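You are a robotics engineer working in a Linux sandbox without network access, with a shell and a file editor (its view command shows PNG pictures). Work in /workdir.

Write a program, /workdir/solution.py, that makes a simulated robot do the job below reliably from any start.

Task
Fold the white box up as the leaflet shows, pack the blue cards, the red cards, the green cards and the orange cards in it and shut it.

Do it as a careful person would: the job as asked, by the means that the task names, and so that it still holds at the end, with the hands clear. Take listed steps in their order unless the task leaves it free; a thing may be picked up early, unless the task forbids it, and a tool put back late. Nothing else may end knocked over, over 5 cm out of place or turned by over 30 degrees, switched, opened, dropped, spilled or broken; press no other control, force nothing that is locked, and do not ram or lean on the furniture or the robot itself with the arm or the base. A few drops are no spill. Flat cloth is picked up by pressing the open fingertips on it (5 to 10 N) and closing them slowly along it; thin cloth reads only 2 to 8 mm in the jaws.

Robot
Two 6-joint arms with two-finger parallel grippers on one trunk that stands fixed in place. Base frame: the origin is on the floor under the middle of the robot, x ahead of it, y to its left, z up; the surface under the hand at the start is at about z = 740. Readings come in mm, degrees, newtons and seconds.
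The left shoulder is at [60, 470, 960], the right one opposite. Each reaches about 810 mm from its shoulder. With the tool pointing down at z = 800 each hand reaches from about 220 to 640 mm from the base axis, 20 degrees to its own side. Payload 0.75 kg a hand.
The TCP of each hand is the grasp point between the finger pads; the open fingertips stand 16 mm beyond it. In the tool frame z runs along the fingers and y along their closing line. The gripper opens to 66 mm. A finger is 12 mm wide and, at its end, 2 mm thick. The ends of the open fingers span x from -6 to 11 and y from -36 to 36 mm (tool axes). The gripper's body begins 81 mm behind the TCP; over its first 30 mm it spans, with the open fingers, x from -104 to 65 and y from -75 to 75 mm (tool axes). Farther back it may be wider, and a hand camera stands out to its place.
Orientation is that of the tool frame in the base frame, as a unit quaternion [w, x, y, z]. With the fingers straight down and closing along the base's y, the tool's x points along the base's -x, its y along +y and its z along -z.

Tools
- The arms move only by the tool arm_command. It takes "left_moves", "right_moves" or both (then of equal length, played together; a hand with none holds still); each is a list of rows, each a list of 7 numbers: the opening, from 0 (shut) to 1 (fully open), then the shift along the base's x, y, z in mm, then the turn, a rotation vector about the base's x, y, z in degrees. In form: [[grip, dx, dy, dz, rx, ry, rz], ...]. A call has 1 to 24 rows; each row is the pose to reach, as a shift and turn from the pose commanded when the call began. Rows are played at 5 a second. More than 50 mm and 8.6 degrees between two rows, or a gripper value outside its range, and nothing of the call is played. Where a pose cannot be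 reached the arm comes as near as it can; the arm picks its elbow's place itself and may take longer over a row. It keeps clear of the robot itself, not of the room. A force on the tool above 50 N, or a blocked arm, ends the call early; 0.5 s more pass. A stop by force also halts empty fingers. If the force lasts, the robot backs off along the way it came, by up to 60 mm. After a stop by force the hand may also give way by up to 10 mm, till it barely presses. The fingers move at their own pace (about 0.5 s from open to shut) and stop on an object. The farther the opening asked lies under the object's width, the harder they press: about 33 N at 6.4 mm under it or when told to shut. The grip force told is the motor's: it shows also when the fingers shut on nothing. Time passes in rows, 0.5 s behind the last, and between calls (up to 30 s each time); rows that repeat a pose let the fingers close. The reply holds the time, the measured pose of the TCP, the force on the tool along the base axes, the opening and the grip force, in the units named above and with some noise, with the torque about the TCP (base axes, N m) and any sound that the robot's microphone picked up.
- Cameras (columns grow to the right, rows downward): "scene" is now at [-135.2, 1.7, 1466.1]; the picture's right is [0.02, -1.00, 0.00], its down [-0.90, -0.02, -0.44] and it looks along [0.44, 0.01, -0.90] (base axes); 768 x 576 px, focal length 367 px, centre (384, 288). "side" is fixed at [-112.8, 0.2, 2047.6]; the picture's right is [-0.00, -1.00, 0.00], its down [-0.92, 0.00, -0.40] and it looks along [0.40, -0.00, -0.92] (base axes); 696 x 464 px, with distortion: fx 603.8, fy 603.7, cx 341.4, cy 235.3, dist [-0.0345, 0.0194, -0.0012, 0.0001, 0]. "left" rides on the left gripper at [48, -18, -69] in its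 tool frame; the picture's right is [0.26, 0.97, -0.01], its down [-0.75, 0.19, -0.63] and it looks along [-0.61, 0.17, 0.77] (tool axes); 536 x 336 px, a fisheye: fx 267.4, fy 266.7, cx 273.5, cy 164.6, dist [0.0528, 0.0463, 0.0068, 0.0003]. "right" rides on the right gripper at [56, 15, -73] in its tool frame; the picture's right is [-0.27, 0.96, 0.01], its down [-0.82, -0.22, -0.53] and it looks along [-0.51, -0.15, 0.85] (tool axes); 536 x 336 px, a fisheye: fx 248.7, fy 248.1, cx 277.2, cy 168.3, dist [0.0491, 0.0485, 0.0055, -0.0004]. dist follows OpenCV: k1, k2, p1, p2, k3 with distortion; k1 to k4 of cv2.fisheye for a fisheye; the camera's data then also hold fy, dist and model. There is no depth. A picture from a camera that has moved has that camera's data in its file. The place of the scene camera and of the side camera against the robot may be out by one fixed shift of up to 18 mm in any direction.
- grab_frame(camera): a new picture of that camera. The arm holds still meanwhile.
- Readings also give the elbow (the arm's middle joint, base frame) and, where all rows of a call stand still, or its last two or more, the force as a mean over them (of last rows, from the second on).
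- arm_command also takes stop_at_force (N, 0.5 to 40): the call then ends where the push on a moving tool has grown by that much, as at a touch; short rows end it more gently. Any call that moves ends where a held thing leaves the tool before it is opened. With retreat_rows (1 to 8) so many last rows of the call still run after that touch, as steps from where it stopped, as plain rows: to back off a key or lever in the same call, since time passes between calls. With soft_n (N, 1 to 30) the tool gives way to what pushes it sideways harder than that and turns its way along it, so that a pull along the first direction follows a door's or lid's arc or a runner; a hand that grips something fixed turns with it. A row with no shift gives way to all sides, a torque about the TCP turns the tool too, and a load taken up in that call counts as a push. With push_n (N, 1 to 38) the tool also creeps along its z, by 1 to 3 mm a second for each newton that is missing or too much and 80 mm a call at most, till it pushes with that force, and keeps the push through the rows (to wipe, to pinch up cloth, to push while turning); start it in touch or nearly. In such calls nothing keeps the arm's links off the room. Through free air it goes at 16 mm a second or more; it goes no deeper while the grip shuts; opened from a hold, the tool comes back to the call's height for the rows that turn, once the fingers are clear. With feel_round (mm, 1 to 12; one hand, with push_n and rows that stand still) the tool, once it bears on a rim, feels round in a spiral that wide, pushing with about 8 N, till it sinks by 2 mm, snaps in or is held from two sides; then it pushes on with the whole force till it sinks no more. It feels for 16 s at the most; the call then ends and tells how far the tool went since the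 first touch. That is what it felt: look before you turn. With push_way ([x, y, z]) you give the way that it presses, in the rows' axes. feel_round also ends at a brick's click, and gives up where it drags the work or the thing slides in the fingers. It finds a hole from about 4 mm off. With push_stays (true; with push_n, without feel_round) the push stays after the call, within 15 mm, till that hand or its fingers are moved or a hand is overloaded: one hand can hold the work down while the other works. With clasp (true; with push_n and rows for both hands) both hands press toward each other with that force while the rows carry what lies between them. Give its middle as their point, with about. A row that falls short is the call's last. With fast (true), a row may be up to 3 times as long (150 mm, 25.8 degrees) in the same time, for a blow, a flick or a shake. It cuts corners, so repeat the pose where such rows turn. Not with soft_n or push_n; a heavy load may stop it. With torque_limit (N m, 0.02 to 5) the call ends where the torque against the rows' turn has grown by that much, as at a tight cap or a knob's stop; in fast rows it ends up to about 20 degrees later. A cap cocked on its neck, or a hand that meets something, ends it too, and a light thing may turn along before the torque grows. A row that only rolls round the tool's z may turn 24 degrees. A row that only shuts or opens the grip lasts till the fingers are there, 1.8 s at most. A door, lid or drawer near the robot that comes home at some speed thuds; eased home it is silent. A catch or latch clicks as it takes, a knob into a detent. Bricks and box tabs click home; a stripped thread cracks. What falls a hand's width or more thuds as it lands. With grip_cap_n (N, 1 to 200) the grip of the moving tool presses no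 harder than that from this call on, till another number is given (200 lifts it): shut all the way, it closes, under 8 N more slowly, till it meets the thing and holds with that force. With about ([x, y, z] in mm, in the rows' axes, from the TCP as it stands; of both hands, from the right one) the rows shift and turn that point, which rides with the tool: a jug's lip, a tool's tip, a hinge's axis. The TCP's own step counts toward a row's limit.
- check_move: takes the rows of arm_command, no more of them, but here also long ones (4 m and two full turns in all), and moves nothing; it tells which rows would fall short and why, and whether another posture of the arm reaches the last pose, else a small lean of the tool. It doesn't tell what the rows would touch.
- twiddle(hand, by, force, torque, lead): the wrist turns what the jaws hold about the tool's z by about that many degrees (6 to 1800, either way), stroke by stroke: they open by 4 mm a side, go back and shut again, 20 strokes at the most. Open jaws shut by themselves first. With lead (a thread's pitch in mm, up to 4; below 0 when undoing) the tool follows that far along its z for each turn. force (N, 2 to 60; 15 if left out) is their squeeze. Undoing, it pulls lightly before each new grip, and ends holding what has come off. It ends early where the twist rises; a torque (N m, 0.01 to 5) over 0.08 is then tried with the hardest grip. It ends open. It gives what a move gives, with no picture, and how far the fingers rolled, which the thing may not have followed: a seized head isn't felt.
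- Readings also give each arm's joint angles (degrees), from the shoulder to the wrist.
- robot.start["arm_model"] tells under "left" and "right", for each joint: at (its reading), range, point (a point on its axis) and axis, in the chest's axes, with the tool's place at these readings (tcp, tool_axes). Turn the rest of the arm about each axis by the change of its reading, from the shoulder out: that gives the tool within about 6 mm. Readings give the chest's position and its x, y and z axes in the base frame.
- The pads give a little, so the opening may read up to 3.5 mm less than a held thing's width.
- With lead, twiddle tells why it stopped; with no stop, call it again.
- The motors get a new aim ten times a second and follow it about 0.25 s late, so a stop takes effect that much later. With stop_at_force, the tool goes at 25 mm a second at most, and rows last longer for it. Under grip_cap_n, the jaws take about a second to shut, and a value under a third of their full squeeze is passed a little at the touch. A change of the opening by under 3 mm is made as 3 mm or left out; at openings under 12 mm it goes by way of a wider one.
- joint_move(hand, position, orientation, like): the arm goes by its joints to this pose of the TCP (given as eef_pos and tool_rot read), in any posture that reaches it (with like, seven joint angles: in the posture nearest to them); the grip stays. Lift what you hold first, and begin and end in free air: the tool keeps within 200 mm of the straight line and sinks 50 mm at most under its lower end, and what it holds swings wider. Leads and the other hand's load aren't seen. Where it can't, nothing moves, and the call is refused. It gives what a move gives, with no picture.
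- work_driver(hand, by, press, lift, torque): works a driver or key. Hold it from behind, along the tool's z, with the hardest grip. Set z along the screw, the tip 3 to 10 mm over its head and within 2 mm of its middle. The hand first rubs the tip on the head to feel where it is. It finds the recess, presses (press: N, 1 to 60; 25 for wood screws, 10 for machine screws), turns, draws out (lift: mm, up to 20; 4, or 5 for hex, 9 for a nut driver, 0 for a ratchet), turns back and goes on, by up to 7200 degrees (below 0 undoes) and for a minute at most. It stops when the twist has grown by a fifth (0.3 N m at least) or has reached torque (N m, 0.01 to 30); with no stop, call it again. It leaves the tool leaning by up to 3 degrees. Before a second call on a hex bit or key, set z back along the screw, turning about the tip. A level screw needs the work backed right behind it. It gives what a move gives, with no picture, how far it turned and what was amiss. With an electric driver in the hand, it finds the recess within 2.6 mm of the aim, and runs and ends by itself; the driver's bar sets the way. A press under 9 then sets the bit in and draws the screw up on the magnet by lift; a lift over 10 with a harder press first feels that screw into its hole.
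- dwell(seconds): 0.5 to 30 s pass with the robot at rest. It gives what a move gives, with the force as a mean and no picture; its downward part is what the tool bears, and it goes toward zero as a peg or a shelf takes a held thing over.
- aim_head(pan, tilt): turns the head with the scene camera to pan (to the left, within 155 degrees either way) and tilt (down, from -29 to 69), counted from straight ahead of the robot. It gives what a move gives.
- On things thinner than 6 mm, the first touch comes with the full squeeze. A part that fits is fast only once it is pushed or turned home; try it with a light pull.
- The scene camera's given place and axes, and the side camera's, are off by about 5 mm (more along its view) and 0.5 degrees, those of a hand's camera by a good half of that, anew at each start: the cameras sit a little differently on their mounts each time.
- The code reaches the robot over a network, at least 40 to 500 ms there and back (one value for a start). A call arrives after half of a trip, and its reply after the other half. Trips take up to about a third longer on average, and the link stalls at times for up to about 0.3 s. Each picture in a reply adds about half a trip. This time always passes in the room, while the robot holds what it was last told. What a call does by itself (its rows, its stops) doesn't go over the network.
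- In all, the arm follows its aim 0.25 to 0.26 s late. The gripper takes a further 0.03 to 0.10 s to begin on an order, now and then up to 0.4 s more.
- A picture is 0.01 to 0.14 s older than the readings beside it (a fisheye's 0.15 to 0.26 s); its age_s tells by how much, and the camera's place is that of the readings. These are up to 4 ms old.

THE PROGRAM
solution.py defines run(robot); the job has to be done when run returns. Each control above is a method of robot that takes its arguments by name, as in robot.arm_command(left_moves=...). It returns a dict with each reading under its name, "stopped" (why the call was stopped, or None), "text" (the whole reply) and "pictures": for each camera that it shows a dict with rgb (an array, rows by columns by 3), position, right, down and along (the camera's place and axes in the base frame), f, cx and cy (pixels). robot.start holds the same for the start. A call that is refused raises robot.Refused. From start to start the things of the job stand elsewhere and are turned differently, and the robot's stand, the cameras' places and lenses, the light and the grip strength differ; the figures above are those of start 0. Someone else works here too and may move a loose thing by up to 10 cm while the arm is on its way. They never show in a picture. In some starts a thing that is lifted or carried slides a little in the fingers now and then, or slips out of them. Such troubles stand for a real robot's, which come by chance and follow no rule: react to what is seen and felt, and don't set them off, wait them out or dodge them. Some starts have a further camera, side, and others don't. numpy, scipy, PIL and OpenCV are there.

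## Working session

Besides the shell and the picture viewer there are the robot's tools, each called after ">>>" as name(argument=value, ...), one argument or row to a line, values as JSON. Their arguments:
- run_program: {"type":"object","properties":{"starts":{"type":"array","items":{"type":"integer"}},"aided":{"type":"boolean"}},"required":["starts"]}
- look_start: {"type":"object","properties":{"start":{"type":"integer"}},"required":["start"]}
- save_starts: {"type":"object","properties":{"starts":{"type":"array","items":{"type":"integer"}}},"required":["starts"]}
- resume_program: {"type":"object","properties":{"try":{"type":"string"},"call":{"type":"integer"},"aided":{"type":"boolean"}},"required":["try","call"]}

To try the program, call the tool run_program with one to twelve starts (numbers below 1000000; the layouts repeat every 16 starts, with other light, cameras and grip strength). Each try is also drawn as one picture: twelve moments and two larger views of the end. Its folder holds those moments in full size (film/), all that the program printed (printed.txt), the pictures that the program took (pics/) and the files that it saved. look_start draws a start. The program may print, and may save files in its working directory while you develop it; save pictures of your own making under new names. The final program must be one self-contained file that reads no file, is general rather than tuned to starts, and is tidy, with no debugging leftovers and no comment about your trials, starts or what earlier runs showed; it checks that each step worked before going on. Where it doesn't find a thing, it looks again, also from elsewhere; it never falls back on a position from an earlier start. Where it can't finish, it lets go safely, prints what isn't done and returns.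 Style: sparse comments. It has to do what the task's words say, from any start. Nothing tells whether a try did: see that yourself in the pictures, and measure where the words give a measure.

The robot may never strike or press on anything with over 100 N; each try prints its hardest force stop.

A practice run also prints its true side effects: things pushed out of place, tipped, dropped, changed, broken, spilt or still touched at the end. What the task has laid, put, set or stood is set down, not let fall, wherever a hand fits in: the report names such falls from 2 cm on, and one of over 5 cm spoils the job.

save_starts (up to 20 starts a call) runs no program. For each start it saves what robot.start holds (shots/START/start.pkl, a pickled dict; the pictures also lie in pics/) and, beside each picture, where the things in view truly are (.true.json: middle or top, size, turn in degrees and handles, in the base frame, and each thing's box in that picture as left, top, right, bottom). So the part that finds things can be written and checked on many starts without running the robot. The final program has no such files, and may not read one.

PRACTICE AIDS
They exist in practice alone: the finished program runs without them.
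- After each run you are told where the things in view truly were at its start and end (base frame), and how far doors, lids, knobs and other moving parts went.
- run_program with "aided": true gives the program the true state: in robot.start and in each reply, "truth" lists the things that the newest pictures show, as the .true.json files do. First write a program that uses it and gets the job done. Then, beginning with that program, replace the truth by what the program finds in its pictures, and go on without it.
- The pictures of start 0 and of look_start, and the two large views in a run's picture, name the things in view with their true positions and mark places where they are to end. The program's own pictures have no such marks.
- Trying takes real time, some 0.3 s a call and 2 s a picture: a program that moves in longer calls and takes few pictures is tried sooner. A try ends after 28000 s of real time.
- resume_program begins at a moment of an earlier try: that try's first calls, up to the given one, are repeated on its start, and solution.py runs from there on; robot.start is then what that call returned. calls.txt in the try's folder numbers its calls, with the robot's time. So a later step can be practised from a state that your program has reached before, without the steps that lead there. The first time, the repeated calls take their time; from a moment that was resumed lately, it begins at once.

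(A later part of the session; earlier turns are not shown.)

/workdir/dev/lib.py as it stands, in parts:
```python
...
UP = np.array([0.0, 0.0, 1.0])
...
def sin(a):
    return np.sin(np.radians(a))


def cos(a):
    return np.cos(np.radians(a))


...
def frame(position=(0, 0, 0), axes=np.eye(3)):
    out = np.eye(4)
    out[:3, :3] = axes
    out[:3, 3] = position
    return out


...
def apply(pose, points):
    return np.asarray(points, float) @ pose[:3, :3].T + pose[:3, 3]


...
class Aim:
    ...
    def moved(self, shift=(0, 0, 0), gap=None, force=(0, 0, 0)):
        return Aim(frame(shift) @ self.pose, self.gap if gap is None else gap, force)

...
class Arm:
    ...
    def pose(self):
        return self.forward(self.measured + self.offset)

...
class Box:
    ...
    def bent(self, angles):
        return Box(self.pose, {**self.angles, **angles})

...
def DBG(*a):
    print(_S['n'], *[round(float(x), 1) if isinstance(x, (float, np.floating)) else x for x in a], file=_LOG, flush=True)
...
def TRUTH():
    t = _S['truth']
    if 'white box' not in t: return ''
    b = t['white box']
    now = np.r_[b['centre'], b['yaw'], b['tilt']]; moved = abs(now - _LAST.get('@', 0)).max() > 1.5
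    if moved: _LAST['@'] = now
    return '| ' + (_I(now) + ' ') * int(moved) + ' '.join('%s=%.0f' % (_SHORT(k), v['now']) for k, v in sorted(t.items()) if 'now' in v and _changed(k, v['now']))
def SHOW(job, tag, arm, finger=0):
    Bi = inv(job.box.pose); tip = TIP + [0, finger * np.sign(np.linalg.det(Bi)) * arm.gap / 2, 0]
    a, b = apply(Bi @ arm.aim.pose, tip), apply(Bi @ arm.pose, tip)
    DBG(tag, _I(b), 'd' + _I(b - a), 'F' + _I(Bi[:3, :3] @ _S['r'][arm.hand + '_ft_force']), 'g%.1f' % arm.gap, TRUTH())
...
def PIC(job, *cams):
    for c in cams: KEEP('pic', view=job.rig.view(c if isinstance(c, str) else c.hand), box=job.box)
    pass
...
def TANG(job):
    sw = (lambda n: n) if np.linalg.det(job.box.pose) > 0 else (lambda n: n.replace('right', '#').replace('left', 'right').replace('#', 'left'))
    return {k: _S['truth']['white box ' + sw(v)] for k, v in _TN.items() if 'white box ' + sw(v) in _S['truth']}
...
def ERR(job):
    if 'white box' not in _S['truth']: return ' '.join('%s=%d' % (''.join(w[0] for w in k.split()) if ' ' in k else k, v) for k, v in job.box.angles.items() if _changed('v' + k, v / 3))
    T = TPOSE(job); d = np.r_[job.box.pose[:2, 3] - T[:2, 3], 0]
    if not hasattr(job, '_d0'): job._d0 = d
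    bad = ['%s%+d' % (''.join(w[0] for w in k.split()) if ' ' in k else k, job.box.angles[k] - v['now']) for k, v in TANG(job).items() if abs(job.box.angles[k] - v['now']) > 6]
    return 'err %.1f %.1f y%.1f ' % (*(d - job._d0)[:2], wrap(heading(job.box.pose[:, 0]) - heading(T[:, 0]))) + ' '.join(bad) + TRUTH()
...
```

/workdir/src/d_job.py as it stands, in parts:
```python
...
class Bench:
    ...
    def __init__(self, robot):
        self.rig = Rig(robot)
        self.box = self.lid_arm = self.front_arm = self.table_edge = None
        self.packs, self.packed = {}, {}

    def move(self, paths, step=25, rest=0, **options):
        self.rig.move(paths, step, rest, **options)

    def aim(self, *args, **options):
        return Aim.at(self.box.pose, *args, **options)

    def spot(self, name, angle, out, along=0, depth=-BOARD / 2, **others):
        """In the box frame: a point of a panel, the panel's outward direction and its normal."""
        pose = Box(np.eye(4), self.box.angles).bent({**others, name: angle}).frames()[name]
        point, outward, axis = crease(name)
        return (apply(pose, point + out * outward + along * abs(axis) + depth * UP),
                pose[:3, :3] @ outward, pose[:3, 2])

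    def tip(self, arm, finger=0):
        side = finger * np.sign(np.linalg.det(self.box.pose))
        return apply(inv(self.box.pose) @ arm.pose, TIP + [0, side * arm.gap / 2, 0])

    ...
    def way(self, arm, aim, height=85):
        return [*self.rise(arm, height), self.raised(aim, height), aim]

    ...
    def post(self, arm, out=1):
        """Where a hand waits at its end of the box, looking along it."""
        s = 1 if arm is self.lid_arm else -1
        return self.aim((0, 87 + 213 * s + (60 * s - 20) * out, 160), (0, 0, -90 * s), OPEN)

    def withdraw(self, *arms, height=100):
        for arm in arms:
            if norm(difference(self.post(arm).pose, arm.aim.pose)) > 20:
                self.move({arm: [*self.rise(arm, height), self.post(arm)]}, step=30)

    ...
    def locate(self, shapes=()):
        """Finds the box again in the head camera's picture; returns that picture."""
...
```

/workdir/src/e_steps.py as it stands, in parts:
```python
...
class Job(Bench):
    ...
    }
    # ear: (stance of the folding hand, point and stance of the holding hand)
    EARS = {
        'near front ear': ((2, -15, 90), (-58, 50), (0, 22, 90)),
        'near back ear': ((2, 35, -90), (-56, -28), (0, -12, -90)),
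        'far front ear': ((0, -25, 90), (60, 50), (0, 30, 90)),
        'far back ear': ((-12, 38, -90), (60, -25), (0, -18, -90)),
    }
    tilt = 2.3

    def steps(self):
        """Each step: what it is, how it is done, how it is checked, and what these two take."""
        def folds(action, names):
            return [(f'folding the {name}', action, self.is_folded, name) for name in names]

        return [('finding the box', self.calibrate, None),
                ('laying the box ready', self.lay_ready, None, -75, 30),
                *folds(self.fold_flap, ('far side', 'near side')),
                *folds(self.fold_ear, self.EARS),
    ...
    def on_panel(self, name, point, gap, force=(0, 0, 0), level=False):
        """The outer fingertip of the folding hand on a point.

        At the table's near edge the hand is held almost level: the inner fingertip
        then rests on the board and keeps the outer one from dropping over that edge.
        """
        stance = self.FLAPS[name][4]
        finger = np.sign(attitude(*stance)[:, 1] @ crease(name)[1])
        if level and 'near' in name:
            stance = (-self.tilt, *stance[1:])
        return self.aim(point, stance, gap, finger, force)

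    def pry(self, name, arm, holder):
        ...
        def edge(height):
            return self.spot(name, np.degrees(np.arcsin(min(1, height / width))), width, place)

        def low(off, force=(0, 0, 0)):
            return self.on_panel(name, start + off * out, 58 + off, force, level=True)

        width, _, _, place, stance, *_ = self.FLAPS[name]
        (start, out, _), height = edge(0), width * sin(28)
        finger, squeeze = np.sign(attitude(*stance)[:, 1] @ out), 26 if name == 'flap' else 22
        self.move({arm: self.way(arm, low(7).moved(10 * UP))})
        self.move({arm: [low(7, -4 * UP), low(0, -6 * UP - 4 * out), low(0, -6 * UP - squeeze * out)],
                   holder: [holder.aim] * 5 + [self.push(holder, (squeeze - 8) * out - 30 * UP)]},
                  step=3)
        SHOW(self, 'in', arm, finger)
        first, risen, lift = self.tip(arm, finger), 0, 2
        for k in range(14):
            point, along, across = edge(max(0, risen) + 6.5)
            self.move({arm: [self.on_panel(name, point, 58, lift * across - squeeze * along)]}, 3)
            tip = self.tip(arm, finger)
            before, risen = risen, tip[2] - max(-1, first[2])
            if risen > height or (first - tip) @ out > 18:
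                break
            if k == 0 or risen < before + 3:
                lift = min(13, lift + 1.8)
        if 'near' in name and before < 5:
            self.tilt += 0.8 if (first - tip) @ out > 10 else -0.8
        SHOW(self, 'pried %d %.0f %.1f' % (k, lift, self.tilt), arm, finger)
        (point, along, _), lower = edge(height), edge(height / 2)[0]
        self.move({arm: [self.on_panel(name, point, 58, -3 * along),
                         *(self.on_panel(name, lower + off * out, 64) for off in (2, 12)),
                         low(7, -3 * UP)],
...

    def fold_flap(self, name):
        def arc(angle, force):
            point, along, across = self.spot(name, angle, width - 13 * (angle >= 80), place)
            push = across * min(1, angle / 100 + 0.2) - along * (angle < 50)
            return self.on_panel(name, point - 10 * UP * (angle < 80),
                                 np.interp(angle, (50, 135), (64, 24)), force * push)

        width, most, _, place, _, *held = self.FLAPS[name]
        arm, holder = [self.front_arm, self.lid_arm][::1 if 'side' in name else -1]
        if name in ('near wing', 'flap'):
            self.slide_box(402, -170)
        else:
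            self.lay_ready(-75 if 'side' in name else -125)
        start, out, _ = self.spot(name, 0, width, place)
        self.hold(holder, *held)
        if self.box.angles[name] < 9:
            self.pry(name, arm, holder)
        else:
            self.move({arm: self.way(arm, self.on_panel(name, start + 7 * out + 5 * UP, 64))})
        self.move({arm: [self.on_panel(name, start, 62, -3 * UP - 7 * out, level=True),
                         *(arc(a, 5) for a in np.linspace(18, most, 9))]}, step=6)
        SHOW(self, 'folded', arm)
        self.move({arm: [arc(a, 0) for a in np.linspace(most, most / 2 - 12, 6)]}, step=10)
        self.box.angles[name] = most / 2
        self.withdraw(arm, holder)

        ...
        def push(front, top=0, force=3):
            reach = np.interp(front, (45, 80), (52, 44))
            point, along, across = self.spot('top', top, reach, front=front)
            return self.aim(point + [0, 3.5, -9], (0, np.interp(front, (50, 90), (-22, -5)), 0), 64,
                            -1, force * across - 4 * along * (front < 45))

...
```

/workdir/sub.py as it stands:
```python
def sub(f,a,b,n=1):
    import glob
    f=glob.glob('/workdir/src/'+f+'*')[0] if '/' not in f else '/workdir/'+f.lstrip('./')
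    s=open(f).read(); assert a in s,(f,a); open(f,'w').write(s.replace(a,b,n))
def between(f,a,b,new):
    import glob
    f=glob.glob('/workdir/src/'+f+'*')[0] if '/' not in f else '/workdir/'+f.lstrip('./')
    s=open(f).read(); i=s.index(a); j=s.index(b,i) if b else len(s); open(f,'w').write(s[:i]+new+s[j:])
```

```bash
cd /workdir && ./tr 060_start12 farside 109 114; ./tr 060_start12 farside 130 136; echo; ./tr 060_start12 laying 86 96; echo; ./tr 060_start7 nearwing 418 421;  for r in 053 057 060; do R=$r W=130 ./lg 'pried|##' | sed -E 's/\| \([-0-9 ]+\)/|/; s/^[0-9]+ pried//; s/ g[0-9.]+//; s/\([-0-9 ]+\) d//; s/ F\([-0-9 ]+\)//' | tr '\n' ';' | sed 's/## runs/\n/g'; done
```

```text
109  R(-132 51 15) g64 F(1 0 3) l(67 66 6) g0 F(1 0 29) | (419 -72 742 0 0) Rside=70
110  R(-125 50 3) g61 F(-20 -5 6) L(67 66 6) g0 F(16 -3 30) | 
111  R(-125 50 10) g61 F(-15 5 -5) l(65 66 6) g0 F(11 0 30) | Lside=6
112  R(-125 50 13) g60 F(-16 4 -6) l(65 66 6) g0 F(12 1 28) | Lside=10
113  R(-125 50 15) g60 F(-15 4 -7) l(65 66 6) g0 F(13 1 31) | Lside=12
114  R(-71 33 31) g58 F(2 0 -4) l(64 66 6) g0 F(11 3 35) | Lside=0
130  R(-130 50 15) g66 F(0 -1 2) l(67 65 6) g0 F(2 0 28) | (419 -72 742 0 0) Rside=70
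131  R(-125 49 3) g60 F(-21 -9 9) L(64 65 6) g0 F(5 4 28) | 
132  R(-124 49 8) g61 F(-15 5 -5) l(64 65 6) g0 F(4 7 32) | Lside=4
133  R(-124 49 11) g61 F(-15 4 -7) l(64 65 6) g0 F(4 8 32) | Lside=7
134  R(-123 49 15) g62 F(-16 2 -5) l(64 65 6) g0 F(4 7 30) | Lside=11
135  R(-113 49 22) g58 F(-5 3 -6) l(64 65 6) g0 F(3 7 33) | Lside=0
136  R(-66 30 35) g58 F(1 2 -4) l(64 65 6) g0 F(3 6 32) | 

87  r(1 -206 161) g64 F(6 4 0) L(-45 -34 4) g0 F(-4 7 27) | (419 -71 742 0 0) 
88  R(132 -54 20) g64 F(1 1 2) l(-45 -34 4) g0 F(-5 8 28) | 
89  R(123 -57 7) g62 F(33 7 -1) L(-45 -35 4) g0 F(-9 -2 29) | 
90  R(123 -57 14) g61 F(29 7 -3) l(-45 -35 4) g0 F(-10 -2 28) | Rside=8
91  R(122 -57 19) g61 F(25 5 -3) l(-45 -35 4) g0 F(-10 -2 27) | Rside=15
92  R(119 -57 28) g61 F(15 -1 3) l(-45 -35 4) g0 F(-10 -1 27) | Rside=25
93  R(115 -58 36) g60 F(25 3 6) l(-45 -35 4) g0 F(-10 -2 27) | Rside=36
94  R(132 -57 6) g66 F(3 1 8) L(-44 -35 4) g0 F(1 1 26) | Rside=14
96  R(67 -56 33) g24 F(9 4 2) l(-45 -35 4) g0 F(0 3 26) | Rside=135

418  r(-8 157 3) g0 F(-2 -18 33) L(4 298 18) g62 F(-1 24 -5) | (404 -168 747 -1 0) inner=92 Lbe=81 Lwing=90 Lside=90 flap=14 Rbe=92 Rwing=89 Rside=89
419  r(-7 157 3) g0 F(-1 -19 32) L(5 295 25) g62 F(1 23 0) | flap=24
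420  r(-16 167 3) g0 F(-1 -7 23) L(-24 241 52) g58 F(-3 2 2) | (398 -159 747 0 0) flap=45
421  R(-19 167 3) g0 F(-3 3 27) L(-3 300 11) g64 F(-5 5 11) | (396 -158 747 1 0) flap=-0

/053_start10 05:52; 3 4 (-4 -2 2) | Rside=36; 5 4 (3 -2 -3) | Lside=37; 5 6 (-5 0 4) | Rwing=41; 5 9 (7 2 4) | Lwing=45; 8 13 (-26 -66 25) | flap=38;
/053_start14 05:52; 6 9 (-6 -7 -2) | Rside=30; 13 13 (-8 -3 -10) | ; 7 7 (5 1 3) | Lside=38; 9 13 (-6 6 2) | Rwing=34; 13 13 (-4 0 -9) | Lwing=4; 5 9 (5 -5 4) | flap=30;
/053_start15 05:52;
/053_start3 05:52; 2 4 (-3 -3 0) | Rside=30; 5 6 (4 2 3) | Lside=36; 6 7 (-5 2 3) | Rwing=34; 6 11 (2 1 1) | Lwing=31; 7 11 (-1 -10 10) | flap=41;
/053_start5 05:52; 4 4 (-4 -4 0) | Rside=34; 13 13 (2 -6 -10) | ; 5 7 (-3 3 1) | Rwing=30; 5 6 (2 2 -4) | Lwing=30; 9 13 (0 -5 4) | flap=32;
/053_start6 05:52; 3 4 (-1 -4 0) | Rside=34; 4 4 (5 -2 -2) | Lside=36;
/053_start8 05:52; 5 6 (-5 -5 -1) | Rside=29; 5 6 (4 -1 3) | Lside=42; 7 9 (-7 3 2) | Rwing=33; 7 11 (42 4 16) | Lwing=108; 7 11 (1 -6 5) | flap=32;
/053_start9 05:52; 3 4 (-3 -4 0) | Rside=34; 6 6 (2 0 0) | Lside=32; 4 6 (-5 3 2) | Rwing=32; 13 13 (-8 0 -8) | ; 13 13 (-7 1 -8) | ;
/057_start6 05:52; 3 4 2.3 (-4 0 5) | Rwing=39; 7 13 2.3 (13 1 10) | Lwing=52; 7 11 2.3 (-28 -60 21) | flap=39;
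/060_start11 05:52; 4 4 2.3 (-5 -2 2) | Rside=38; 6 6 2.3 (30 -9 2) | Lside=10; 6 7 2.3 (-6 2 1) | Rwing=33; 6 7 2.3 (2 -1 0) | Lwing=35; 6 9 2.3 (-27 -56 20) | flap=39;
/060_start12 05:52; 3 4 2.3 (-5 -2 3) | Rside=36; 3 6 2.3 (53 -15 9) | ; 4 6 2.3 (56 -17 6) | ; 3 6 2.3 (61 -19 8) | ;
/060_start13 05:52; 3 4 2.3 (-6 -1 2) | Rside=37; 6 6 2.3 (0 -1 -2) | Lside=32; 5 6 2.3 (-5 2 2) | Rwing=31; 6 6 2.3 (-1 0 -3) | Lwing=28 Rbe=94; 8 13 2.3 (-26 -60 21) | flap=38;
/060_start14 05:52; 7 7 2.3 (-5 -7 -4) | Rside=30; 5 9 2.3 (8 0 3) | Lside=31; 8 11 2.3 (-4 9 1) | Rwing=30; 6 9 2.3 (10 3 3) | Lwing=38; 5 7 2.3 (6 -4 7) | flap=40;
/060_start15 05:52; 6 4 2.3 (-3 -8 -3) | Rside=33; 6 7 2.3 (4 -2 1) | Lside=35; 7 9 2.3 (-3 6 2) | Rwing=36; 6 9 2.3 (5 0 1) | Lwing=29; 6 9 2.3 (4 -5 5) | flap=33;
/060_start2 05:52; 6 6 2.3 (-3 -7 -1) | Rside=34; 6 7 2.3 (3 -1 -2) | Lside=30; 5 9 2.3 (-4 6 5) | Rwing=31; 4 7 2.3 (3 0 2) | Lwing=30; 6 9 2.3 (1 -6 2) | flap=28;
/060_start7 05:52; 8 9 2.3 (-6 -7 -1) | Rside=35; 6 7 2.3 (7 -2 3) | Lside=38; 8 11 2.3 (-6 8 2) | Rwing=36; 5 9 2.3 (8 -2 8) | Lwing=42 Rwing=89; 6 9 2.3 (-20 -54 22) | flap=45;
/060_start9 05:52; 3 4 2.3 (-5 -2 1) | Rside=34; 6 6 2.3 (4 0 1) | Lside=39; 6 7 2.3 (-7 2 3) | Rwing=35; 6 9 2.3 (8 -2 6) | Lwing=53 Rbe=93; 7 13 2.3 (0 -8 8) | flap=33;
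```

```bash
cd /workdir && python3 - <<'E'
from sub import *
sub('e_',"""    tilt = 2.3

""","""
""")
sub('d_',"self.packs, self.packed = {}, {}","self.packs, self.packed, self.tilts = {}, {}, {}")
sub('e_',"""        if level and 'near' in name:
            stance = (-self.tilt, *stance[1:])
""","""        if level and name in self.tilts:
            stance = (-self.tilts[name], *stance[1:])
""")
sub('e_',"""        self.move({arm: self.way(arm, low(7).moved(10 * UP))})
""","""        x, y, _ = apply(self.box.pose, start)
        if 'near' in name:
            self.tilts.setdefault(name, 2.7 if -14 < x - np.polyval(self.table_edge, y) < 22 else 6)
        self.move({arm: self.way(arm, low(7).moved(10 * UP))})
""")
between('e_',"            if k == 0 or risen < before + 3:","    def fold_flap","""            gain = risen - before if k else 0
            lift = np.clip(lift + min(1.8, 6 - 1.5 * gain), 2, 13)
        if 'near' in name:
            tilt = self.tilts[name]
            self.tilts[name] = min(6, tilt + 1) if (first - tip) @ out > 10 else min(2.5, tilt - 0.7)
        SHOW(self, 'pried %d %.0f %s' % (k, lift, self.tilts.get(name, '')), arm, finger)
        (point, along, _), lower = edge(height), edge(height / 2)[0]
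        self.move({arm: [self.on_panel(name, point, 58, -3 * along),
                         *(self.on_panel(name, lower + off * out, 64) for off in (2, 12))],
                   holder: [self.push(holder, -28 * UP)]}, step=8)
        self.locate()
        DBG('located', ERR(self))
        self.move({arm: [self.on_panel(name, lower + 12 * out, 64), low(7, -3 * UP)]}, step=8)

""")
E
cat sub.py; sed -n '/def pry/,/def fold_flap/p' src/e_steps.py | tail -28; sed -n '/^def outline_in/,/^class Fit/p;/^def agreement/,/^def /p' src/b_vision.py; sed -n '/^class Fit/,/^def /p' src/b_vision.py
```

```text
def sub(f,a,b,n=1):
    import glob
    f=glob.glob('/workdir/src/'+f+'*')[0] if '/' not in f else '/workdir/'+f.lstrip('./')
    s=open(f).read(); assert a in s,(f,a); open(f,'w').write(s.replace(a,b,n))
def between(f,a,b,new):
    import glob
    f=glob.glob('/workdir/src/'+f+'*')[0] if '/' not in f else '/workdir/'+f.lstrip('./')
    s=open(f).read(); i=s.index(a); j=s.index(b,i) if b else len(s); open(f,'w').write(s[:i]+new+s[j:])
        self.move({arm: self.way(arm, low(7).moved(10 * UP))})
        self.move({arm: [low(7, -4 * UP), low(0, -6 * UP - 4 * out), low(0, -6 * UP - squeeze * out)],
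                   holder: [holder.aim] * 5 + [self.push(holder, (squeeze - 8) * out - 30 * UP)]},
                  step=3)
        SHOW(self, 'in', arm, finger)
        first, risen, lift = self.tip(arm, finger), 0, 2
        for k in range(14):
            point, along, across = edge(max(0, risen) + 6.5)
            self.move({arm: [self.on_panel(name, point, 58, lift * across - squeeze * along)]}, 3)
            tip = self.tip(arm, finger)
            before, risen = risen, tip[2] - max(-1, first[2])
            if risen > height or (first - tip) @ out > 18:
                break
            gain = risen - before if k else 0
            lift = np.clip(lift + min(1.8, 6 - 1.5 * gain), 2, 13)
        if 'near' in name:
            tilt = self.tilts[name]
            self.tilts[name] = min(6, tilt + 1) if (first - tip) @ out > 10 else min(2.5, tilt - 0.7)
        SHOW(self, 'pried %d %.0f %s' % (k, lift, self.tilts.get(name, '')), arm, finger)
        (point, along, _), lower = edge(height), edge(height / 2)[0]
        self.move({arm: [self.on_panel(name, point, 58, -3 * along),
                         *(self.on_panel(name, lower + off * out, 64) for off in (2, 12))],
                   holder: [self.push(holder, -28 * UP)]}, step=8)
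        self.locate()
        DBG('located', ERR(self))
        self.move({arm: [self.on_panel(name, lower + 12 * out, 64), low(7, -3 * UP)]}, step=8)

    def fold_flap(self, name):
def outline_in(view, box):
    """Edge points of the box that stand against the table or show the board's brown core."""
    frames = np.array([*box.frames().values()])
    eye = view.pose[:3, 3]
    height = np.array([apply(inv(pose), eye)[2] for pose in frames])[EDGE_PANEL]
    axes, origin = frames[EDGE_PANEL, :3, :3], frames[EDGE_PANEL, :3, 3]
    flat = EDGE_POINT + np.outer(height > BOARD / 2, UP * BOARD)
    points = np.einsum('nij,nj->ni', axes, flat) + origin
    outward = np.einsum('nij,nj->ni', axes, EDGE_NORMAL)
    along = np.cross(outward, axes[:, :, 2])
    distance = norm(points - eye, axis=1)
    beside = unit(np.cross(along, points - eye))
    facing = (beside * outward).sum(1)
    beside *= (np.sign(facing) * distance * 3.5 / view.data['f'])[:, None]
    keep = np.isinf(first_hit(frames, eye, points + beside, EDGE_PANEL)) & (abs(facing) > 0.12)
    keep |= EDGE_OF_SLOT | EDGE_IS_CUT & ((outward * (eye - points)).sum(1) > 0.5 * distance)
    keep &= EDGE_IS_CUT | EDGE_OF_SLOT | (
        (points[:, 2] > box.pose[2, 3] + 12) & (EDGE_PANEL != NAMES.index('inner')))
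    keep &= first_hit(frames, eye, points, EDGE_PANEL) > 1 - 1 / distance
    keep &= np.isfinite(first_hit(frames, eye, points - beside, -1))
    keep &= view.shows(view.pixels(points))
    return (EDGE_PANEL[keep], points[keep],
            *view.across(points[keep], along[keep], outward[keep]))


def edge_strength(view, pixels, normals, reach):
    """Along each normal: how strongly white board gives way to something else."""
    steps = np.arange(-reach - 3, reach + 3.1, 0.5)
    profile = sample(view.layers, pixels[:, None] + normals[:, None] * steps[:, None])
    blue, pale, hands = np.moveaxis(profile, -1, 0)
    slope = (blue[:, 4:-8] - blue[:, 8:-4]) / view.white
    browner = pale[:, :-12] - np.minimum(pale[:, 8:-4], pale[:, 12:]) > 0.05
    board = (blue[:, :-12] > 0.4 * view.white) & (browner | (slope > 0.2))
    clear = hands[:, :-12] + hands[:, 12:] < 0.1
    return steps[6:-6], slope, slope * (board & clear), clear.all(1)


def find_edges(view, pixels, normals, reach):
    steps, slope, strength, _ = edge_strength(view, pixels, normals, reach)
    rows = np.arange(len(pixels))
    best = np.clip((strength * (1 - 0.3 * abs(steps) / reach)).argmax(1), 1, len(steps) - 2)
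    a, b, c = (slope[rows, best + k] for k in (-1, 0, 1))
    found = (strength[rows, best] > 0.04) & (b >= a) & (b >= c)
    return found, steps[best] + 0.25 * (a - c) / (a - 2 * b + c - 1e-9)


def agreement(view, box, panels=None):
def agreement(view, box, panels=None):
    """From -1 to 1 for each edge point that no hand hides: does the picture show it?"""
    """From -1 to 1 for each edge point that no hand hides: does the picture show it?"""
    panel, _, pixels, normals = outline_in(view, box)
    panel, _, pixels, normals = outline_in(view, box)
    if len(panel) == 0:
    if len(panel) == 0:
        return np.zeros(1)
        return np.zeros(1)
    _, slope, strength, clear = edge_strength(view, pixels, normals, 1)
    _, slope, strength, clear = edge_strength(view, pixels, normals, 1)
    shaded = np.array([pose[2, 2] * np.sign(apply(inv(pose), view.pose[:3, 3])[2]) < 0.2
    shaded = np.array([pose[2, 2] * np.sign(apply(inv(pose), view.pose[:3, 3])[2]) < 0.2
                       for pose in box.frames().values()])
                       for pose in box.frames().values()])
    strength = np.maximum(strength, 0.7 * abs(slope) * shaded[panel, None])
    strength = np.maximum(strength, 0.7 * abs(slope) * shaded[panel, None])
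    marks = 2 * np.tanh((strength * [0.5, 0.85, 1, 0.85, 0.5]).max(1).clip(0) / 0.12) - 1
    marks = 2 * np.tanh((strength * [0.5, 0.85, 1, 0.85, 0.5]).max(1).clip(0) / 0.12) - 1
    return np.r_[0, marks[clear if panels is None else clear & panels[panel]]]
    return np.r_[0, marks[clear if panels is None else clear & panels[panel]]]




class Fit:
class Fit:
    """Moves a box, some of its creases and the cameras till its outline lies on the edges seen."""

    def __init__(self, views, box, doubt, hinges=None, reaches=(8, 5, 3, 3)):
        self.views, self.box, self.hinges = views, box, list(hinges or {})
        doubts = [*doubt, *(hinges or {}).values()]
        self.size = len(doubts)
        for view in views:
            doubts += list(np.repeat(view.doubt, 3))
        self.prior = np.array(doubts, float) ** -2
        self.total = np.zeros(len(doubts))
        for reach in reaches:
            matches = [self.match(view, reach) for view in views]
            for k in range(6):
                self.improve(matches, max(0.6, reach / 3 * 0.65 ** k))
        good = [m[0][abs(self.misfit(v, m)) < 1.2] for v, m in zip(views, matches)]
        self.counts = [len(g) for g in good]
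        self.support = dict(zip(NAMES, np.bincount(np.concatenate(good), minlength=len(NAMES))))
        self.spread = np.sqrt(np.diag(inv(self.information)))

    def match(self, view, reach):
        panel, points, pixels, normals = outline_in(view, self.box)
        if len(panel) == 0:
            return panel, points, pixels, normals
        found, shift = find_edges(view, pixels, normals, reach)
        back = inv(np.array([*self.box.frames().values()]))[panel]
        flat = np.einsum('nij,nj->ni', back[:, :3, :3], points) + back[:, :3, 3]
        return panel[found], flat[found], (pixels + normals * shift[:, None])[found], normals[found]

    def placed(self, panel, flat):
        poses = np.array([*self.box.frames().values()])[panel]
        return np.einsum('nij,nj->ni', poses[:, :3, :3], flat) + poses[:, :3, 3]

    def misfit(self, view, match):
        panel, flat, seen, normals = match
        return ((seen - view.pixels(self.placed(panel, flat))) * normals).sum(1)

    def improve(self, matches, scale):
        frames = self.box.frames()
        centre = self.box.pose[:3, 3]
        mirror = np.sign(np.linalg.det(self.box.pose))
        self.information, pull = np.diag(self.prior), -self.prior * self.total
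        for k, (view, (panel, flat, seen, normals)) in enumerate(zip(self.views, matches)):
            points = self.placed(panel, flat)
            pixels = view.pixels(points)
            error = ((seen - pixels) * normals).sum(1)
            slope = np.stack([((view.pixels(points + d * 0.01) - pixels) * normals).sum(1) * 100
                              for d in np.eye(3)], 1)
            rows = np.zeros((len(points), len(self.total)))
            rows[:, :6] = np.c_[slope, np.radians(np.cross(points - centre, slope))]
            for j, name in enumerate(self.hinges):
                point, _, axis = crease(name)
                moment = np.cross(points - apply(frames[name], point), slope)
                rows[:, 6 + j] = (np.radians(moment @ (frames[name][:3, :3] @ axis))
                                  * mirror * CARRIED[name][panel])
            own = self.size + 6 * k
            rows[:, own:own + 6] = -np.c_[slope, np.radians(np.cross(points - view.pivot, slope))]
            weight = scale ** 2 / (scale ** 2 + error ** 2 / 2) ** 2
            self.information += (rows.T * weight) @ rows
            pull += (rows.T * weight) @ error
        step = np.linalg.solve(self.information, pull)
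        self.total += step
        self.box = Box(nudge(step[:6], centre) @ self.box.pose, self.box.angles).bent(
            {name: self.box.angles[name] + step[6 + j] for j, name in enumerate(self.hinges)})
        for view, twist in zip(self.views, step[self.size:].reshape(-1, 6)):
            view.pose = nudge(twist, view.pivot) @ view.pose


def table_grid(height, cell):
class Fit:
    """Moves a box, some of its creases and the cameras till its outline lies on the edges seen."""

    def __init__(self, views, box, doubt, hinges=None, reaches=(8, 5, 3, 3)):
        self.views, self.box, self.hinges = views, box, list(hinges or {})
        doubts = [*doubt, *(hinges or {}).values()]
        self.size = len(doubts)
        for view in views:
            doubts += list(np.repeat(view.doubt, 3))
        self.prior = np.array(doubts, float) ** -2
        self.total = np.zeros(len(doubts))
        for reach in reaches:
            matches = [self.match(view, reach) for view in views]
            for k in range(6):
                self.improve(matches, max(0.6, reach / 3 * 0.65 ** k))
        good = [m[0][abs(self.misfit(v, m)) < 1.2] for v, m in zip(views, matches)]
        self.counts = [len(g) for g in good]
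        self.support = dict(zip(NAMES, np.bincount(np.concatenate(good), minlength=len(NAMES))))
        self.spread = np.sqrt(np.diag(inv(self.information)))

    def match(self, view, reach):
        panel, points, pixels, normals = outline_in(view, self.box)
        if len(panel) == 0:
            return panel, points, pixels, normals
        found, shift = find_edges(view, pixels, normals, reach)
        back = inv(np.array([*self.box.frames().values()]))[panel]
        flat = np.einsum('nij,nj->ni', back[:, :3, :3], points) + back[:, :3, 3]
        return panel[found], flat[found], (pixels + normals * shift[:, None])[found], normals[found]

    def placed(self, panel, flat):
        poses = np.array([*self.box.frames().values()])[panel]
        return np.einsum('nij,nj->ni', poses[:, :3, :3], flat) + poses[:, :3, 3]

    def misfit(self, view, match):
        panel, flat, seen, normals = match
        return ((seen - view.pixels(self.placed(panel, flat))) * normals).sum(1)

    def improve(self, matches, scale):
        frames = self.box.frames()
        centre = self.box.pose[:3, 3]
        mirror = np.sign(np.linalg.det(self.box.pose))
        self.information, pull = np.diag(self.prior), -self.prior * self.total
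        for k, (view, (panel, flat, seen, normals)) in enumerate(zip(self.views, matches)):
            points = self.placed(panel, flat)
            pixels = view.pixels(points)
            error = ((seen - pixels) * normals).sum(1)
            slope = np.stack([((view.pixels(points + d * 0.01) - pixels) * normals).sum(1) * 100
                              for d in np.eye(3)], 1)
            rows = np.zeros((len(points), len(self.total)))
            rows[:, :6] = np.c_[slope, np.radians(np.cross(points - centre, slope))]
            for j, name in enumerate(self.hinges):
                point, _, axis = crease(name)
                moment = np.cross(points - apply(frames[name], point), slope)
                rows[:, 6 + j] = (np.radians(moment @ (frames[name][:3, :3] @ axis))
                                  * mirror * CARRIED[name][panel])
            own = self.size + 6 * k
            rows[:, own:own + 6] = -np.c_[slope, np.radians(np.cross(points - view.pivot, slope))]
            weight = scale ** 2 / (scale ** 2 + error ** 2 / 2) ** 2
            self.information += (rows.T * weight) @ rows
            pull += (rows.T * weight) @ error
        step = np.linalg.solve(self.information, pull)
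        self.total += step
        self.box = Box(nudge(step[:6], centre) @ self.box.pose, self.box.angles).bent(
            {name: self.box.angles[name] + step[6 + j] for j, name in enumerate(self.hinges)})
        for view, twist in zip(self.views, step[self.size:].reshape(-1, 6)):
            view.pose = nudge(twist, view.pivot) @ view.pose


def table_grid(height, cell):
```

```bash
cd /workdir && python3 - <<'E'
from sub import *
sub('e_',"""            if risen > height or (first - tip) @ out > 18:
""","""            slipped = (first - tip) @ out > 18
            if risen > height or slipped:
""")
sub('e_',"""        if 'near' in name:
            tilt = self.tilts[name]
            self.tilts[name] = min(6, tilt + 1) if (first - tip) @ out > 10 else min(2.5, tilt - 0.7)
""","""        if 'near' in name and (slipped or risen < 5):
            tilt = self.tilts[name]
            self.tilts[name] = min(6, tilt + 1) if slipped else min(2.5, tilt - 0.7)
""")
E
cat > dev/e26.py <<'E'
def shut(self, off, wiggle, finish=True, lean=20):
        def behind(back, lid, force=(0, 0, 0), off=0):
            if back + lid < 89:
                edge = self.spot('lid', lid, 153, back=back)[0]
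                return self.aim(edge + [0, off - 4, -22], (0, 40, 0),
                                np.clip(edge[2] - 80, 0, 64), -1)
            point = self.spot('lid', lid, 55, depth=-3 - off, back=back)[0]
            lean = np.degrees(np.arccos(max(cos(40), (83.5 - point[1]) / 64)))
            return self.aim(point, (0, lean, 0), 64, -1, force)

        def front(v, z, force=(0, 0, 0), lean=45, gap=60):
            return self.aim((0, v - 5 * cos(lean), z - 10 * sin(lean)), (0, -lean, 90), gap, force=force)

        def on_flap(lid, angle, force):
            _, v, z = self.spot('flap', angle, 37, 0, -3, lid=lid)[0]
            return front(v, max(58, z), (0, force, 0), lean)

        arm, helper = self.lid_arm, self.front_arm
        back, lid = self.box.angles['back'], self.box.angles['lid']
        self.move({arm: [behind(back, lid, off=45).moved(70 * UP)],
                   helper: [front(-125, 130), front(-115, 75)]}, step=30)
        lid = min(lid, 58)
        self.move({arm: [behind(back, lid, off=45)], helper: [front(-95, 42)]})
        self.move({helper: [front(-84, 42)]}, step=4)
        self.move({arm: [behind(a, lid) for a in (*np.arange(back, 85, 10), 88, 90)]}, step=12)
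        self.move({arm: [behind(90, a, (0, -2.5 * cos(a), -2.5 * sin(a)))
                         for a in np.linspace(lid, 64, 7)]}, step=5)
        SHOW(self, 'ajar', arm, -1)
        self.move({helper: [front(-125, 50), front(-130, 110, lean=25), self.post(helper, 0)]}, rest=2)
        PIC(self, 'scene', helper)
        self.move({helper: [front(-115, 125, lean=lean)]}, rest=2)
        PIC(self, 'scene', helper)
        self.box.angles.update({k: TANG(self)[k]['now'] for k in ('back', 'lid', 'flap')})
        back, lid, flap = map(self.box.angles.get, ('back', 'lid', 'flap'))
        DBG('seen', back, lid, flap, 'off', off)
        lid += off
        self.move({helper: [on_flap(lid, flap - 25, 0)]})
        self.move({helper: [on_flap(lid, a, 0.7 * k) for k, a in enumerate(np.linspace(flap, 104, 6))],
                   arm: [behind(90, 64, (0, -1 - 0.6 * k, -2.3)) for k in range(6)]}, rest=1)
        SHOW(self, 'tuck', helper)
        self.move({helper: [on_flap(a, 108, 3.5) for a in np.linspace(lid, 165 - back, 6)],
                   arm: [behind(90, a, (0, -4, -3)) for a in np.linspace(65, 79, 6)]}, rest=1)
        SHOW(self, 'carried', helper)
        self.move({helper: [front(-67, 58, (0, 3.5, 0), lean, g) for g in ((45, 30, 20, 30, 45, 60) if wiggle else [60])],
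                   arm: [behind(90, 81, (0, -4, -4))]}, rest=1)
        SHOW(self, 'in', arm, -1)
        self.move({helper: [front(-80, 60, lean=lean), front(-95, 70, lean=lean), front(-115, 125, lean=lean)],
                   arm: [behind(90, 81, (0, 0, -4))]}, rest=2)
        SHOW(self, 'free', arm, -1)
        PIC(self, 'scene', helper)
        if not finish: return
        self.move({helper: [front(-50, 105, lean=35)]})
        self.move({helper: [front(-50, 72, (0, 0, -2), 35)]}, step=6)
        self.move({arm: [behind(90, 64, off=40)]}, step=10)
        for force in (3, 6, 10, 14):
            self.move({helper: [front(-50, 59, (0, 0, -force), 35)]}, step=3, rest=1)
            SHOW(self, 'shut', helper)
            if self.tip(helper)[2] < 55:
                break
        self.move({helper: [front(-50, z, lean=35) for z in (60, 75, 100)]}, step=6)
        DBG('end', TRUTH())
def main(job, resumed):
    shut(job, 0, False)
E
cat dry | head -60; ./build e26 060_start14:lifting; ls runs/060_start14 | head -5; grep -c . runs/060_start14/calls.txt
```

```text
#!/usr/bin/env python3
# kinematic dry run of the dev build: prints calls with tight reach/limits/clearance
import sys,os,pickle,inspect,numpy as np
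os.chdir('/tmp'); G={'__name__':'sol'}; exec(compile(open('/workdir/solution.py').read(),'solution.py','exec'),G); globals().update({k:v for k,v in G.items() if k[:2]!='__'})
from scipy.spatial import cKDTree
def boxpts(x,y,z):
    g=np.array(np.meshgrid(*[np.linspace(a,b,2+int(abs(b-a)/14)) for a,b in (x,y,z)])).reshape(3,-1).T
    return g[((g==g.min(0))|(g==g.max(0))).any(1)]
BODY=np.vstack([boxpts((-30,50),(-68,68),(-111,-81)),boxpts((-35,35),(-36,36),(-235,-111)),boxpts((-104,-30),(-25,25),(-135,-75))])
def cloud(arm,pose,gap):
    f=[[3.2+sx*(5+.21*d),s*(gap/2+t*(2+.45*d)),16-d] for d in range(0,81,10) for s in(1,-1) for sx in(1,-1) for t in(0,1)]
    c=np.array([52,-17*arm.side,-71])+boxpts((-13,13),(-13,13),(-13,13))
    return apply(pose,np.vstack([f,c,BODY]))
NF=72
class R0: start=pickle.load(open('/workdir/shots/0/start.pkl','rb'))
job=Job(R0); rig=job.rig; M=int(os.environ.get('MIRROR',1)); job.box=Box(frame((430,-60*M,742),np.diag([1,M,1.])))
job.lid_arm,job.front_arm=[rig.arms[h] for h in HANDS[::M]]; job.table_edge=(0,float(os.environ.get('EDGE',250)))
rec={h:[] for h in HANDS}; order=Arm.order
def o2(s,aim):
    p=order(s,aim); rec[s.hand].append((aim,p,s.q)); return p
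Arm.order=o2
class Fake:
    t=0;n=0;Refused=KeyError
    def arm_command(s,**kw):
        n=max(map(len,rec.values())); s.t+=n*.2+.8; s.n+=1; w=dict(reach=0,lim=999,trunk=999,hands=999,low=999,j5=999,row=0)
        for h in HANDS:
            if h+'_moves' in kw:
                m=np.diff(np.array([[0]*7]+kw[h+'_moves']),axis=0); w['row']=max(w['row'],norm(m[:,1:4],axis=1).max())
        for k in range(n):
            C=[]
            for h,a in rig.arms.items():
                aim,p,q=rec[h][k] if rec[h] else (a.aim,a.command,a.q); C.append((cloud(a,aim.pose,aim.gap),cloud(a,p,aim.gap)))
                if not rec[h]: continue
                w['reach']=max(w['reach'],*[norm(apply(x,[0,0,-200])-a.points[1]) for x in(p,aim.pose)])
                w['lim']=min(w['lim'],(q-a.limits[:,0])[[0,1,3,4,5]].min(),(a.limits[:,1]-q).min()); w['j5hi']=max(w.get('j5hi',0),q[4]); w['j5']=min(w['j5'],q[4])
                w['trunk']=min(w['trunk'],*[np.maximum(c[:,0]-187,c[:,2]-860).min() for c in C[-1]]); w['low']=min(w['low'],C[-1][0][NF:,2].min()-job.box.pose[2,3])
            w['hands']=min(w['hands'],*[cKDTree(C[0][j]).query(C[1][j])[0].min() for j in(0,1)])
        bad={k:int(v) for k,v in w.items() if {'reach':v>578,'lim':v<8,'trunk':v<10,'hands':v<18,'low':v<30,'j5':v<15,'j5hi':v>118,'row':v>47}[k]}
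        if bad or len(sys.argv)>1: print(s.n,[h[0] for h in HANDS if rec[h]],STEP[0],'>'.join('%s:%d'%(f.function,f.lineno-f.frame.f_code.co_firstlineno) for f in inspect.stack()[4:-5][::-1]),bad)
        for r in rec.values(): r.clear()
        return dict(stopped=None,text='')
    def __getattr__(s,n): return lambda **k:dict(stopped=None,text='')
rig.robot=Fake()
def take(r):
    for a in rig.arms.values(): a.measured=a.q-a.offset; a.gap=a.aim.gap or (54 if any(f.function=='carry_pack' for f in inspect.stack(0)) else 8)
    return r
rig.take=take
import collections; G["_S"]["r"]=collections.defaultdict(float)
for k in 'DBG SHOW CKPT PIC KEEP CHEAT'.split(): G[k]=lambda *a,**k:None
G['DRY']=True; G['ERR']=G['PERR']=lambda *a:''; STEP=['']
G['expect']=lambda c,m:(None if c or 'reach' not in m else print('!!',m))
def look(s,*c): A=s.front_arm,s.lid_arm; s.withdraw(*A); s.move({a:[s.post(a,0),s.post(a)] for a in A})
def fp(s):
    s.park()
    if not s.packs: s.packs={c:Pack(frame((x,y,742),rot(UP*a)),1) for c,(x,y,a) in zip(HUES,eval(os.environ.get('PACKS','(296,-354,15),(373,264,-36),(515,-391,20),(445,348,-11)')))}
ins=Job.insist
def insist(s,w,act,chk,*a,**k): STEP[0]=SLUG(w); ins(s,w,act,chk and (lambda *a:(chk(*a),True)[1]),*a,**k)
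Job.is_packed=lambda s,c:s.park(); Job.look=look; Job.confirm=Job.locate=lambda s:None; Job.find_packs=fp; Job.inspect=lambda *a:True; Job.insist=insist; job.park(); RESUME=('finding',)
if 'dry_patch' in G: G['dry_patch'](job)
main(job,RESUME[0]); print('dry ok: %d moves, %d s'%(rig.robot.n,rig.robot.t))
resume runs/060_start14 call 504
calls.txt
ck_blue.pkl
ck_farbackear.pkl
ck_farfrontear.pkl
ck_farside.pkl
588
```

```bash
cd /workdir && cat >> dev/e26.py <<'E'
def dry_patch(job):
    job.box = Box(frame((409, -25 * job.lid_arm.side, 742), job.box.pose[:3, :3])).bent({'back': 16, 'flap': 60})
    globals()['TANG'] = lambda j: dict(back={'now': 90}, lid={'now': 59}, flap={'now': 61})
    job.withdraw(job.front_arm, job.lid_arm)
E
./build e26 060_start14:lifting; ./dry; MIRROR=-1 ./dry
```

```text
resume runs/060_start14 call 504
dry ok: 24 moves, 58 s
dry ok: 24 moves, 58 s
```

>>> resume_program(
  try="060_start14",
  call=504,
  aided=true,
)

```text
start 14: the program ran to its end; ended at 1036 s after 24 calls; force stops 0; side effects: none; picture: runs/061_start14/film.png
truly, at the start (base frame, mm): white box middle [425.0, -101.0, 748.0], turned -5.0 degrees; blue cards middle [399.0, 328.0, 757.0], turned 85.0 degrees; white box inside top [425.0, -100.0, 750.0], turned -5.0 degrees; red cards middle [622.0, 289.0, 757.0], turned -141.0 degrees; green cards middle [274.0, -397.0, 757.0], turned -91.0 degrees; orange cards middle [496.0, -389.0, 757.0], turned 33.0 degrees; white box left back ear middle [305.0, 16.0, 748.0], turned to 0.0 degrees (shut 90.0, open 0.0); white box left lid wing middle [325.0, 119.0, 748.0], turned to 0.0 degrees (shut 90.0, open 0.0); white box wall top middle [413.0, -235.0, 748.0], turned to -0.0 degrees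 (shut 90.0, open 0.0); white box front wall middle [415.0, -207.0, 748.0], turned to -0.0 degrees (shut 90.0, open 0.0); white box inner wall middle [410.0, -262.0, 748.0], turned to -0.0 degrees (shut 90.0, open 0.0); white box left front ear middle [285.0, -196.0, 748.0], turned to -0.0 degrees (shut 90.0, open 0.0); white box left side middle [295.0, -89.0, 748.0], turned to 0.0 degrees (shut 90.0, open 0.0); white box back wall middle [435.0, 4.0, 748.0], turned to -0.0 degrees (shut 90.0, open 0.0); white box lid middle [445.0, 105.0, 748.0], turned to 0.0 degrees (shut 90.0, open 0.0); white box right front ear middle [546.0, -221.0, 748.0], turned to -0.0 degrees (shut 90.0, open 0.0)
truly, at the end (base frame, mm): white box middle [404.0, -26.0, 748.0], turned -1.0 degrees; blue cards middle [363.0, -22.0, 760.0], turned 89.0 degrees; white box inside top [404.0, -24.0, 750.0], turned -1.0 degrees; red cards middle [441.0, -17.0, 760.0], turned 90.0 degrees; green cards middle [441.0, -29.0, 779.0], turned 89.0 degrees; orange cards middle [363.0, -22.0, 779.0], turned -91.0 degrees; white box wall top middle [403.0, -105.0, 798.0], turned to 86.4 degrees (shut 90.0, open 0.0); white box back wall middle [405.0, 57.0, 773.0], turned to 87.4 degrees (shut 90.0, open 0.0); white box lid flap middle [403.0, -96.0, 777.0], turned to 86.9 degrees (shut 90.0, open 0.0); white box inner wall middle [403.0, -101.0, 774.0], turned to 92.8 degrees (shut 90.0, open 0.0); white box front wall middle [403.0, -108.0, 773.0], turned to 89.4 degrees (shut 90.0, open 0.0); white box lid middle [404.0, -19.0, 797.0], turned to 92.8 degrees (shut 90.0, open 0.0); white box right back ear middle [485.0, 51.0, 773.0], turned to 89.5 degrees (shut 90.0, open 0.0); white box left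 back ear middle [327.0, 53.0, 773.0], turned to 89.4 degrees (shut 90.0, open 0.0); white box left front ear middle [326.0, -104.0, 773.0], turned to 89.6 degrees (shut 90.0, open 0.0); white box right front ear middle [481.0, -106.0, 773.0], turned to 89.6 degrees (shut 90.0, open 0.0)
truly, parts that move: white box left back ear turns from 90 (shut) to 0 (open) degrees: 0 at the start, -12.1 to 172 on the way, 89.4 at the end; white box left lid wing turns from 90 (shut) to 0 (open) degrees: 0 at the start, 0 to 172 on the way, 90.2 at the end; white box wall top turns from 90 (shut) to 0 (open) degrees: -0 at the start, -0 to 157.5 on the way, 86.4 at the end; white box front wall turns from 90 (shut) to 0 (open) degrees: -0 at the start, -0 to 91.5 on the way, 89.4 at the end; white box inner wall turns from 90 (shut) to 0 (open) degrees: -0 at the start, -0 to 108.8 on the way, 92.8 at the end; white box left front ear turns from 90 (shut) to 0 (open) degrees: -0 at the start, -3.7 to 172 on the way, 89.6 at the end; white box left side turns from 90 (shut) to 0 (open) degrees: 0 at the start, 0 to 136.5 on the way, 90.3 at the end; white box back wall turns from 90 (shut) to 0 (open) degrees: -0 at the start, -0.2 to 90.5 on the way, 87.4 at the end
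```

```bash
cd /workdir && ./lg
```

```text
## runs/061_start14 06:13
510 ajar (2 34 81) d(2 1 3) F(-5 6 4) g64.5 | (407 -27 748 -1 0) back=90 front=89 inner=93 Lbe=91 Lfe=90 Lwing=90 Lside=90 lid=57 flap=62 Rbe=92 Rfe=90 Rwing=90 Rside=89 top=86
516 seen 90.5 57.8 62.2 off 0
518 tuck (1 -67 98) d(1 1 3) F(-5 -8 1) g59.8 | lid=60 flap=105
519 carried (1 -72 58) d(1 0 1) F(2 -2 3) g59.8 | (406 -25 748 0 0) lid=74 flap=107
520 in (1 28 66) d(1 1 4) F(-5 9 6) g64.2 | flap=106
521 free (0 28 63) d(0 1 1) F(-2 4 4) g64.5 | lid=79 flap=96
527 shut (-2 -55 54) d(-2 -1 -2) F(1 1 3) g59.8 | (404 -26 748 -1 0) back=87 lid=93 flap=87 Rbe=90
528 end | 
```

```bash
cd /workdir; CROP="(264,200,534,370)" ./m 061 3 420 511-523; sed -i 's/shut(job, 0, False)/shut(job, 6, False)/' dev/e26.py; ./build e26 060_start15:lifting
```

```text
resume runs/060_start15 call 501
```

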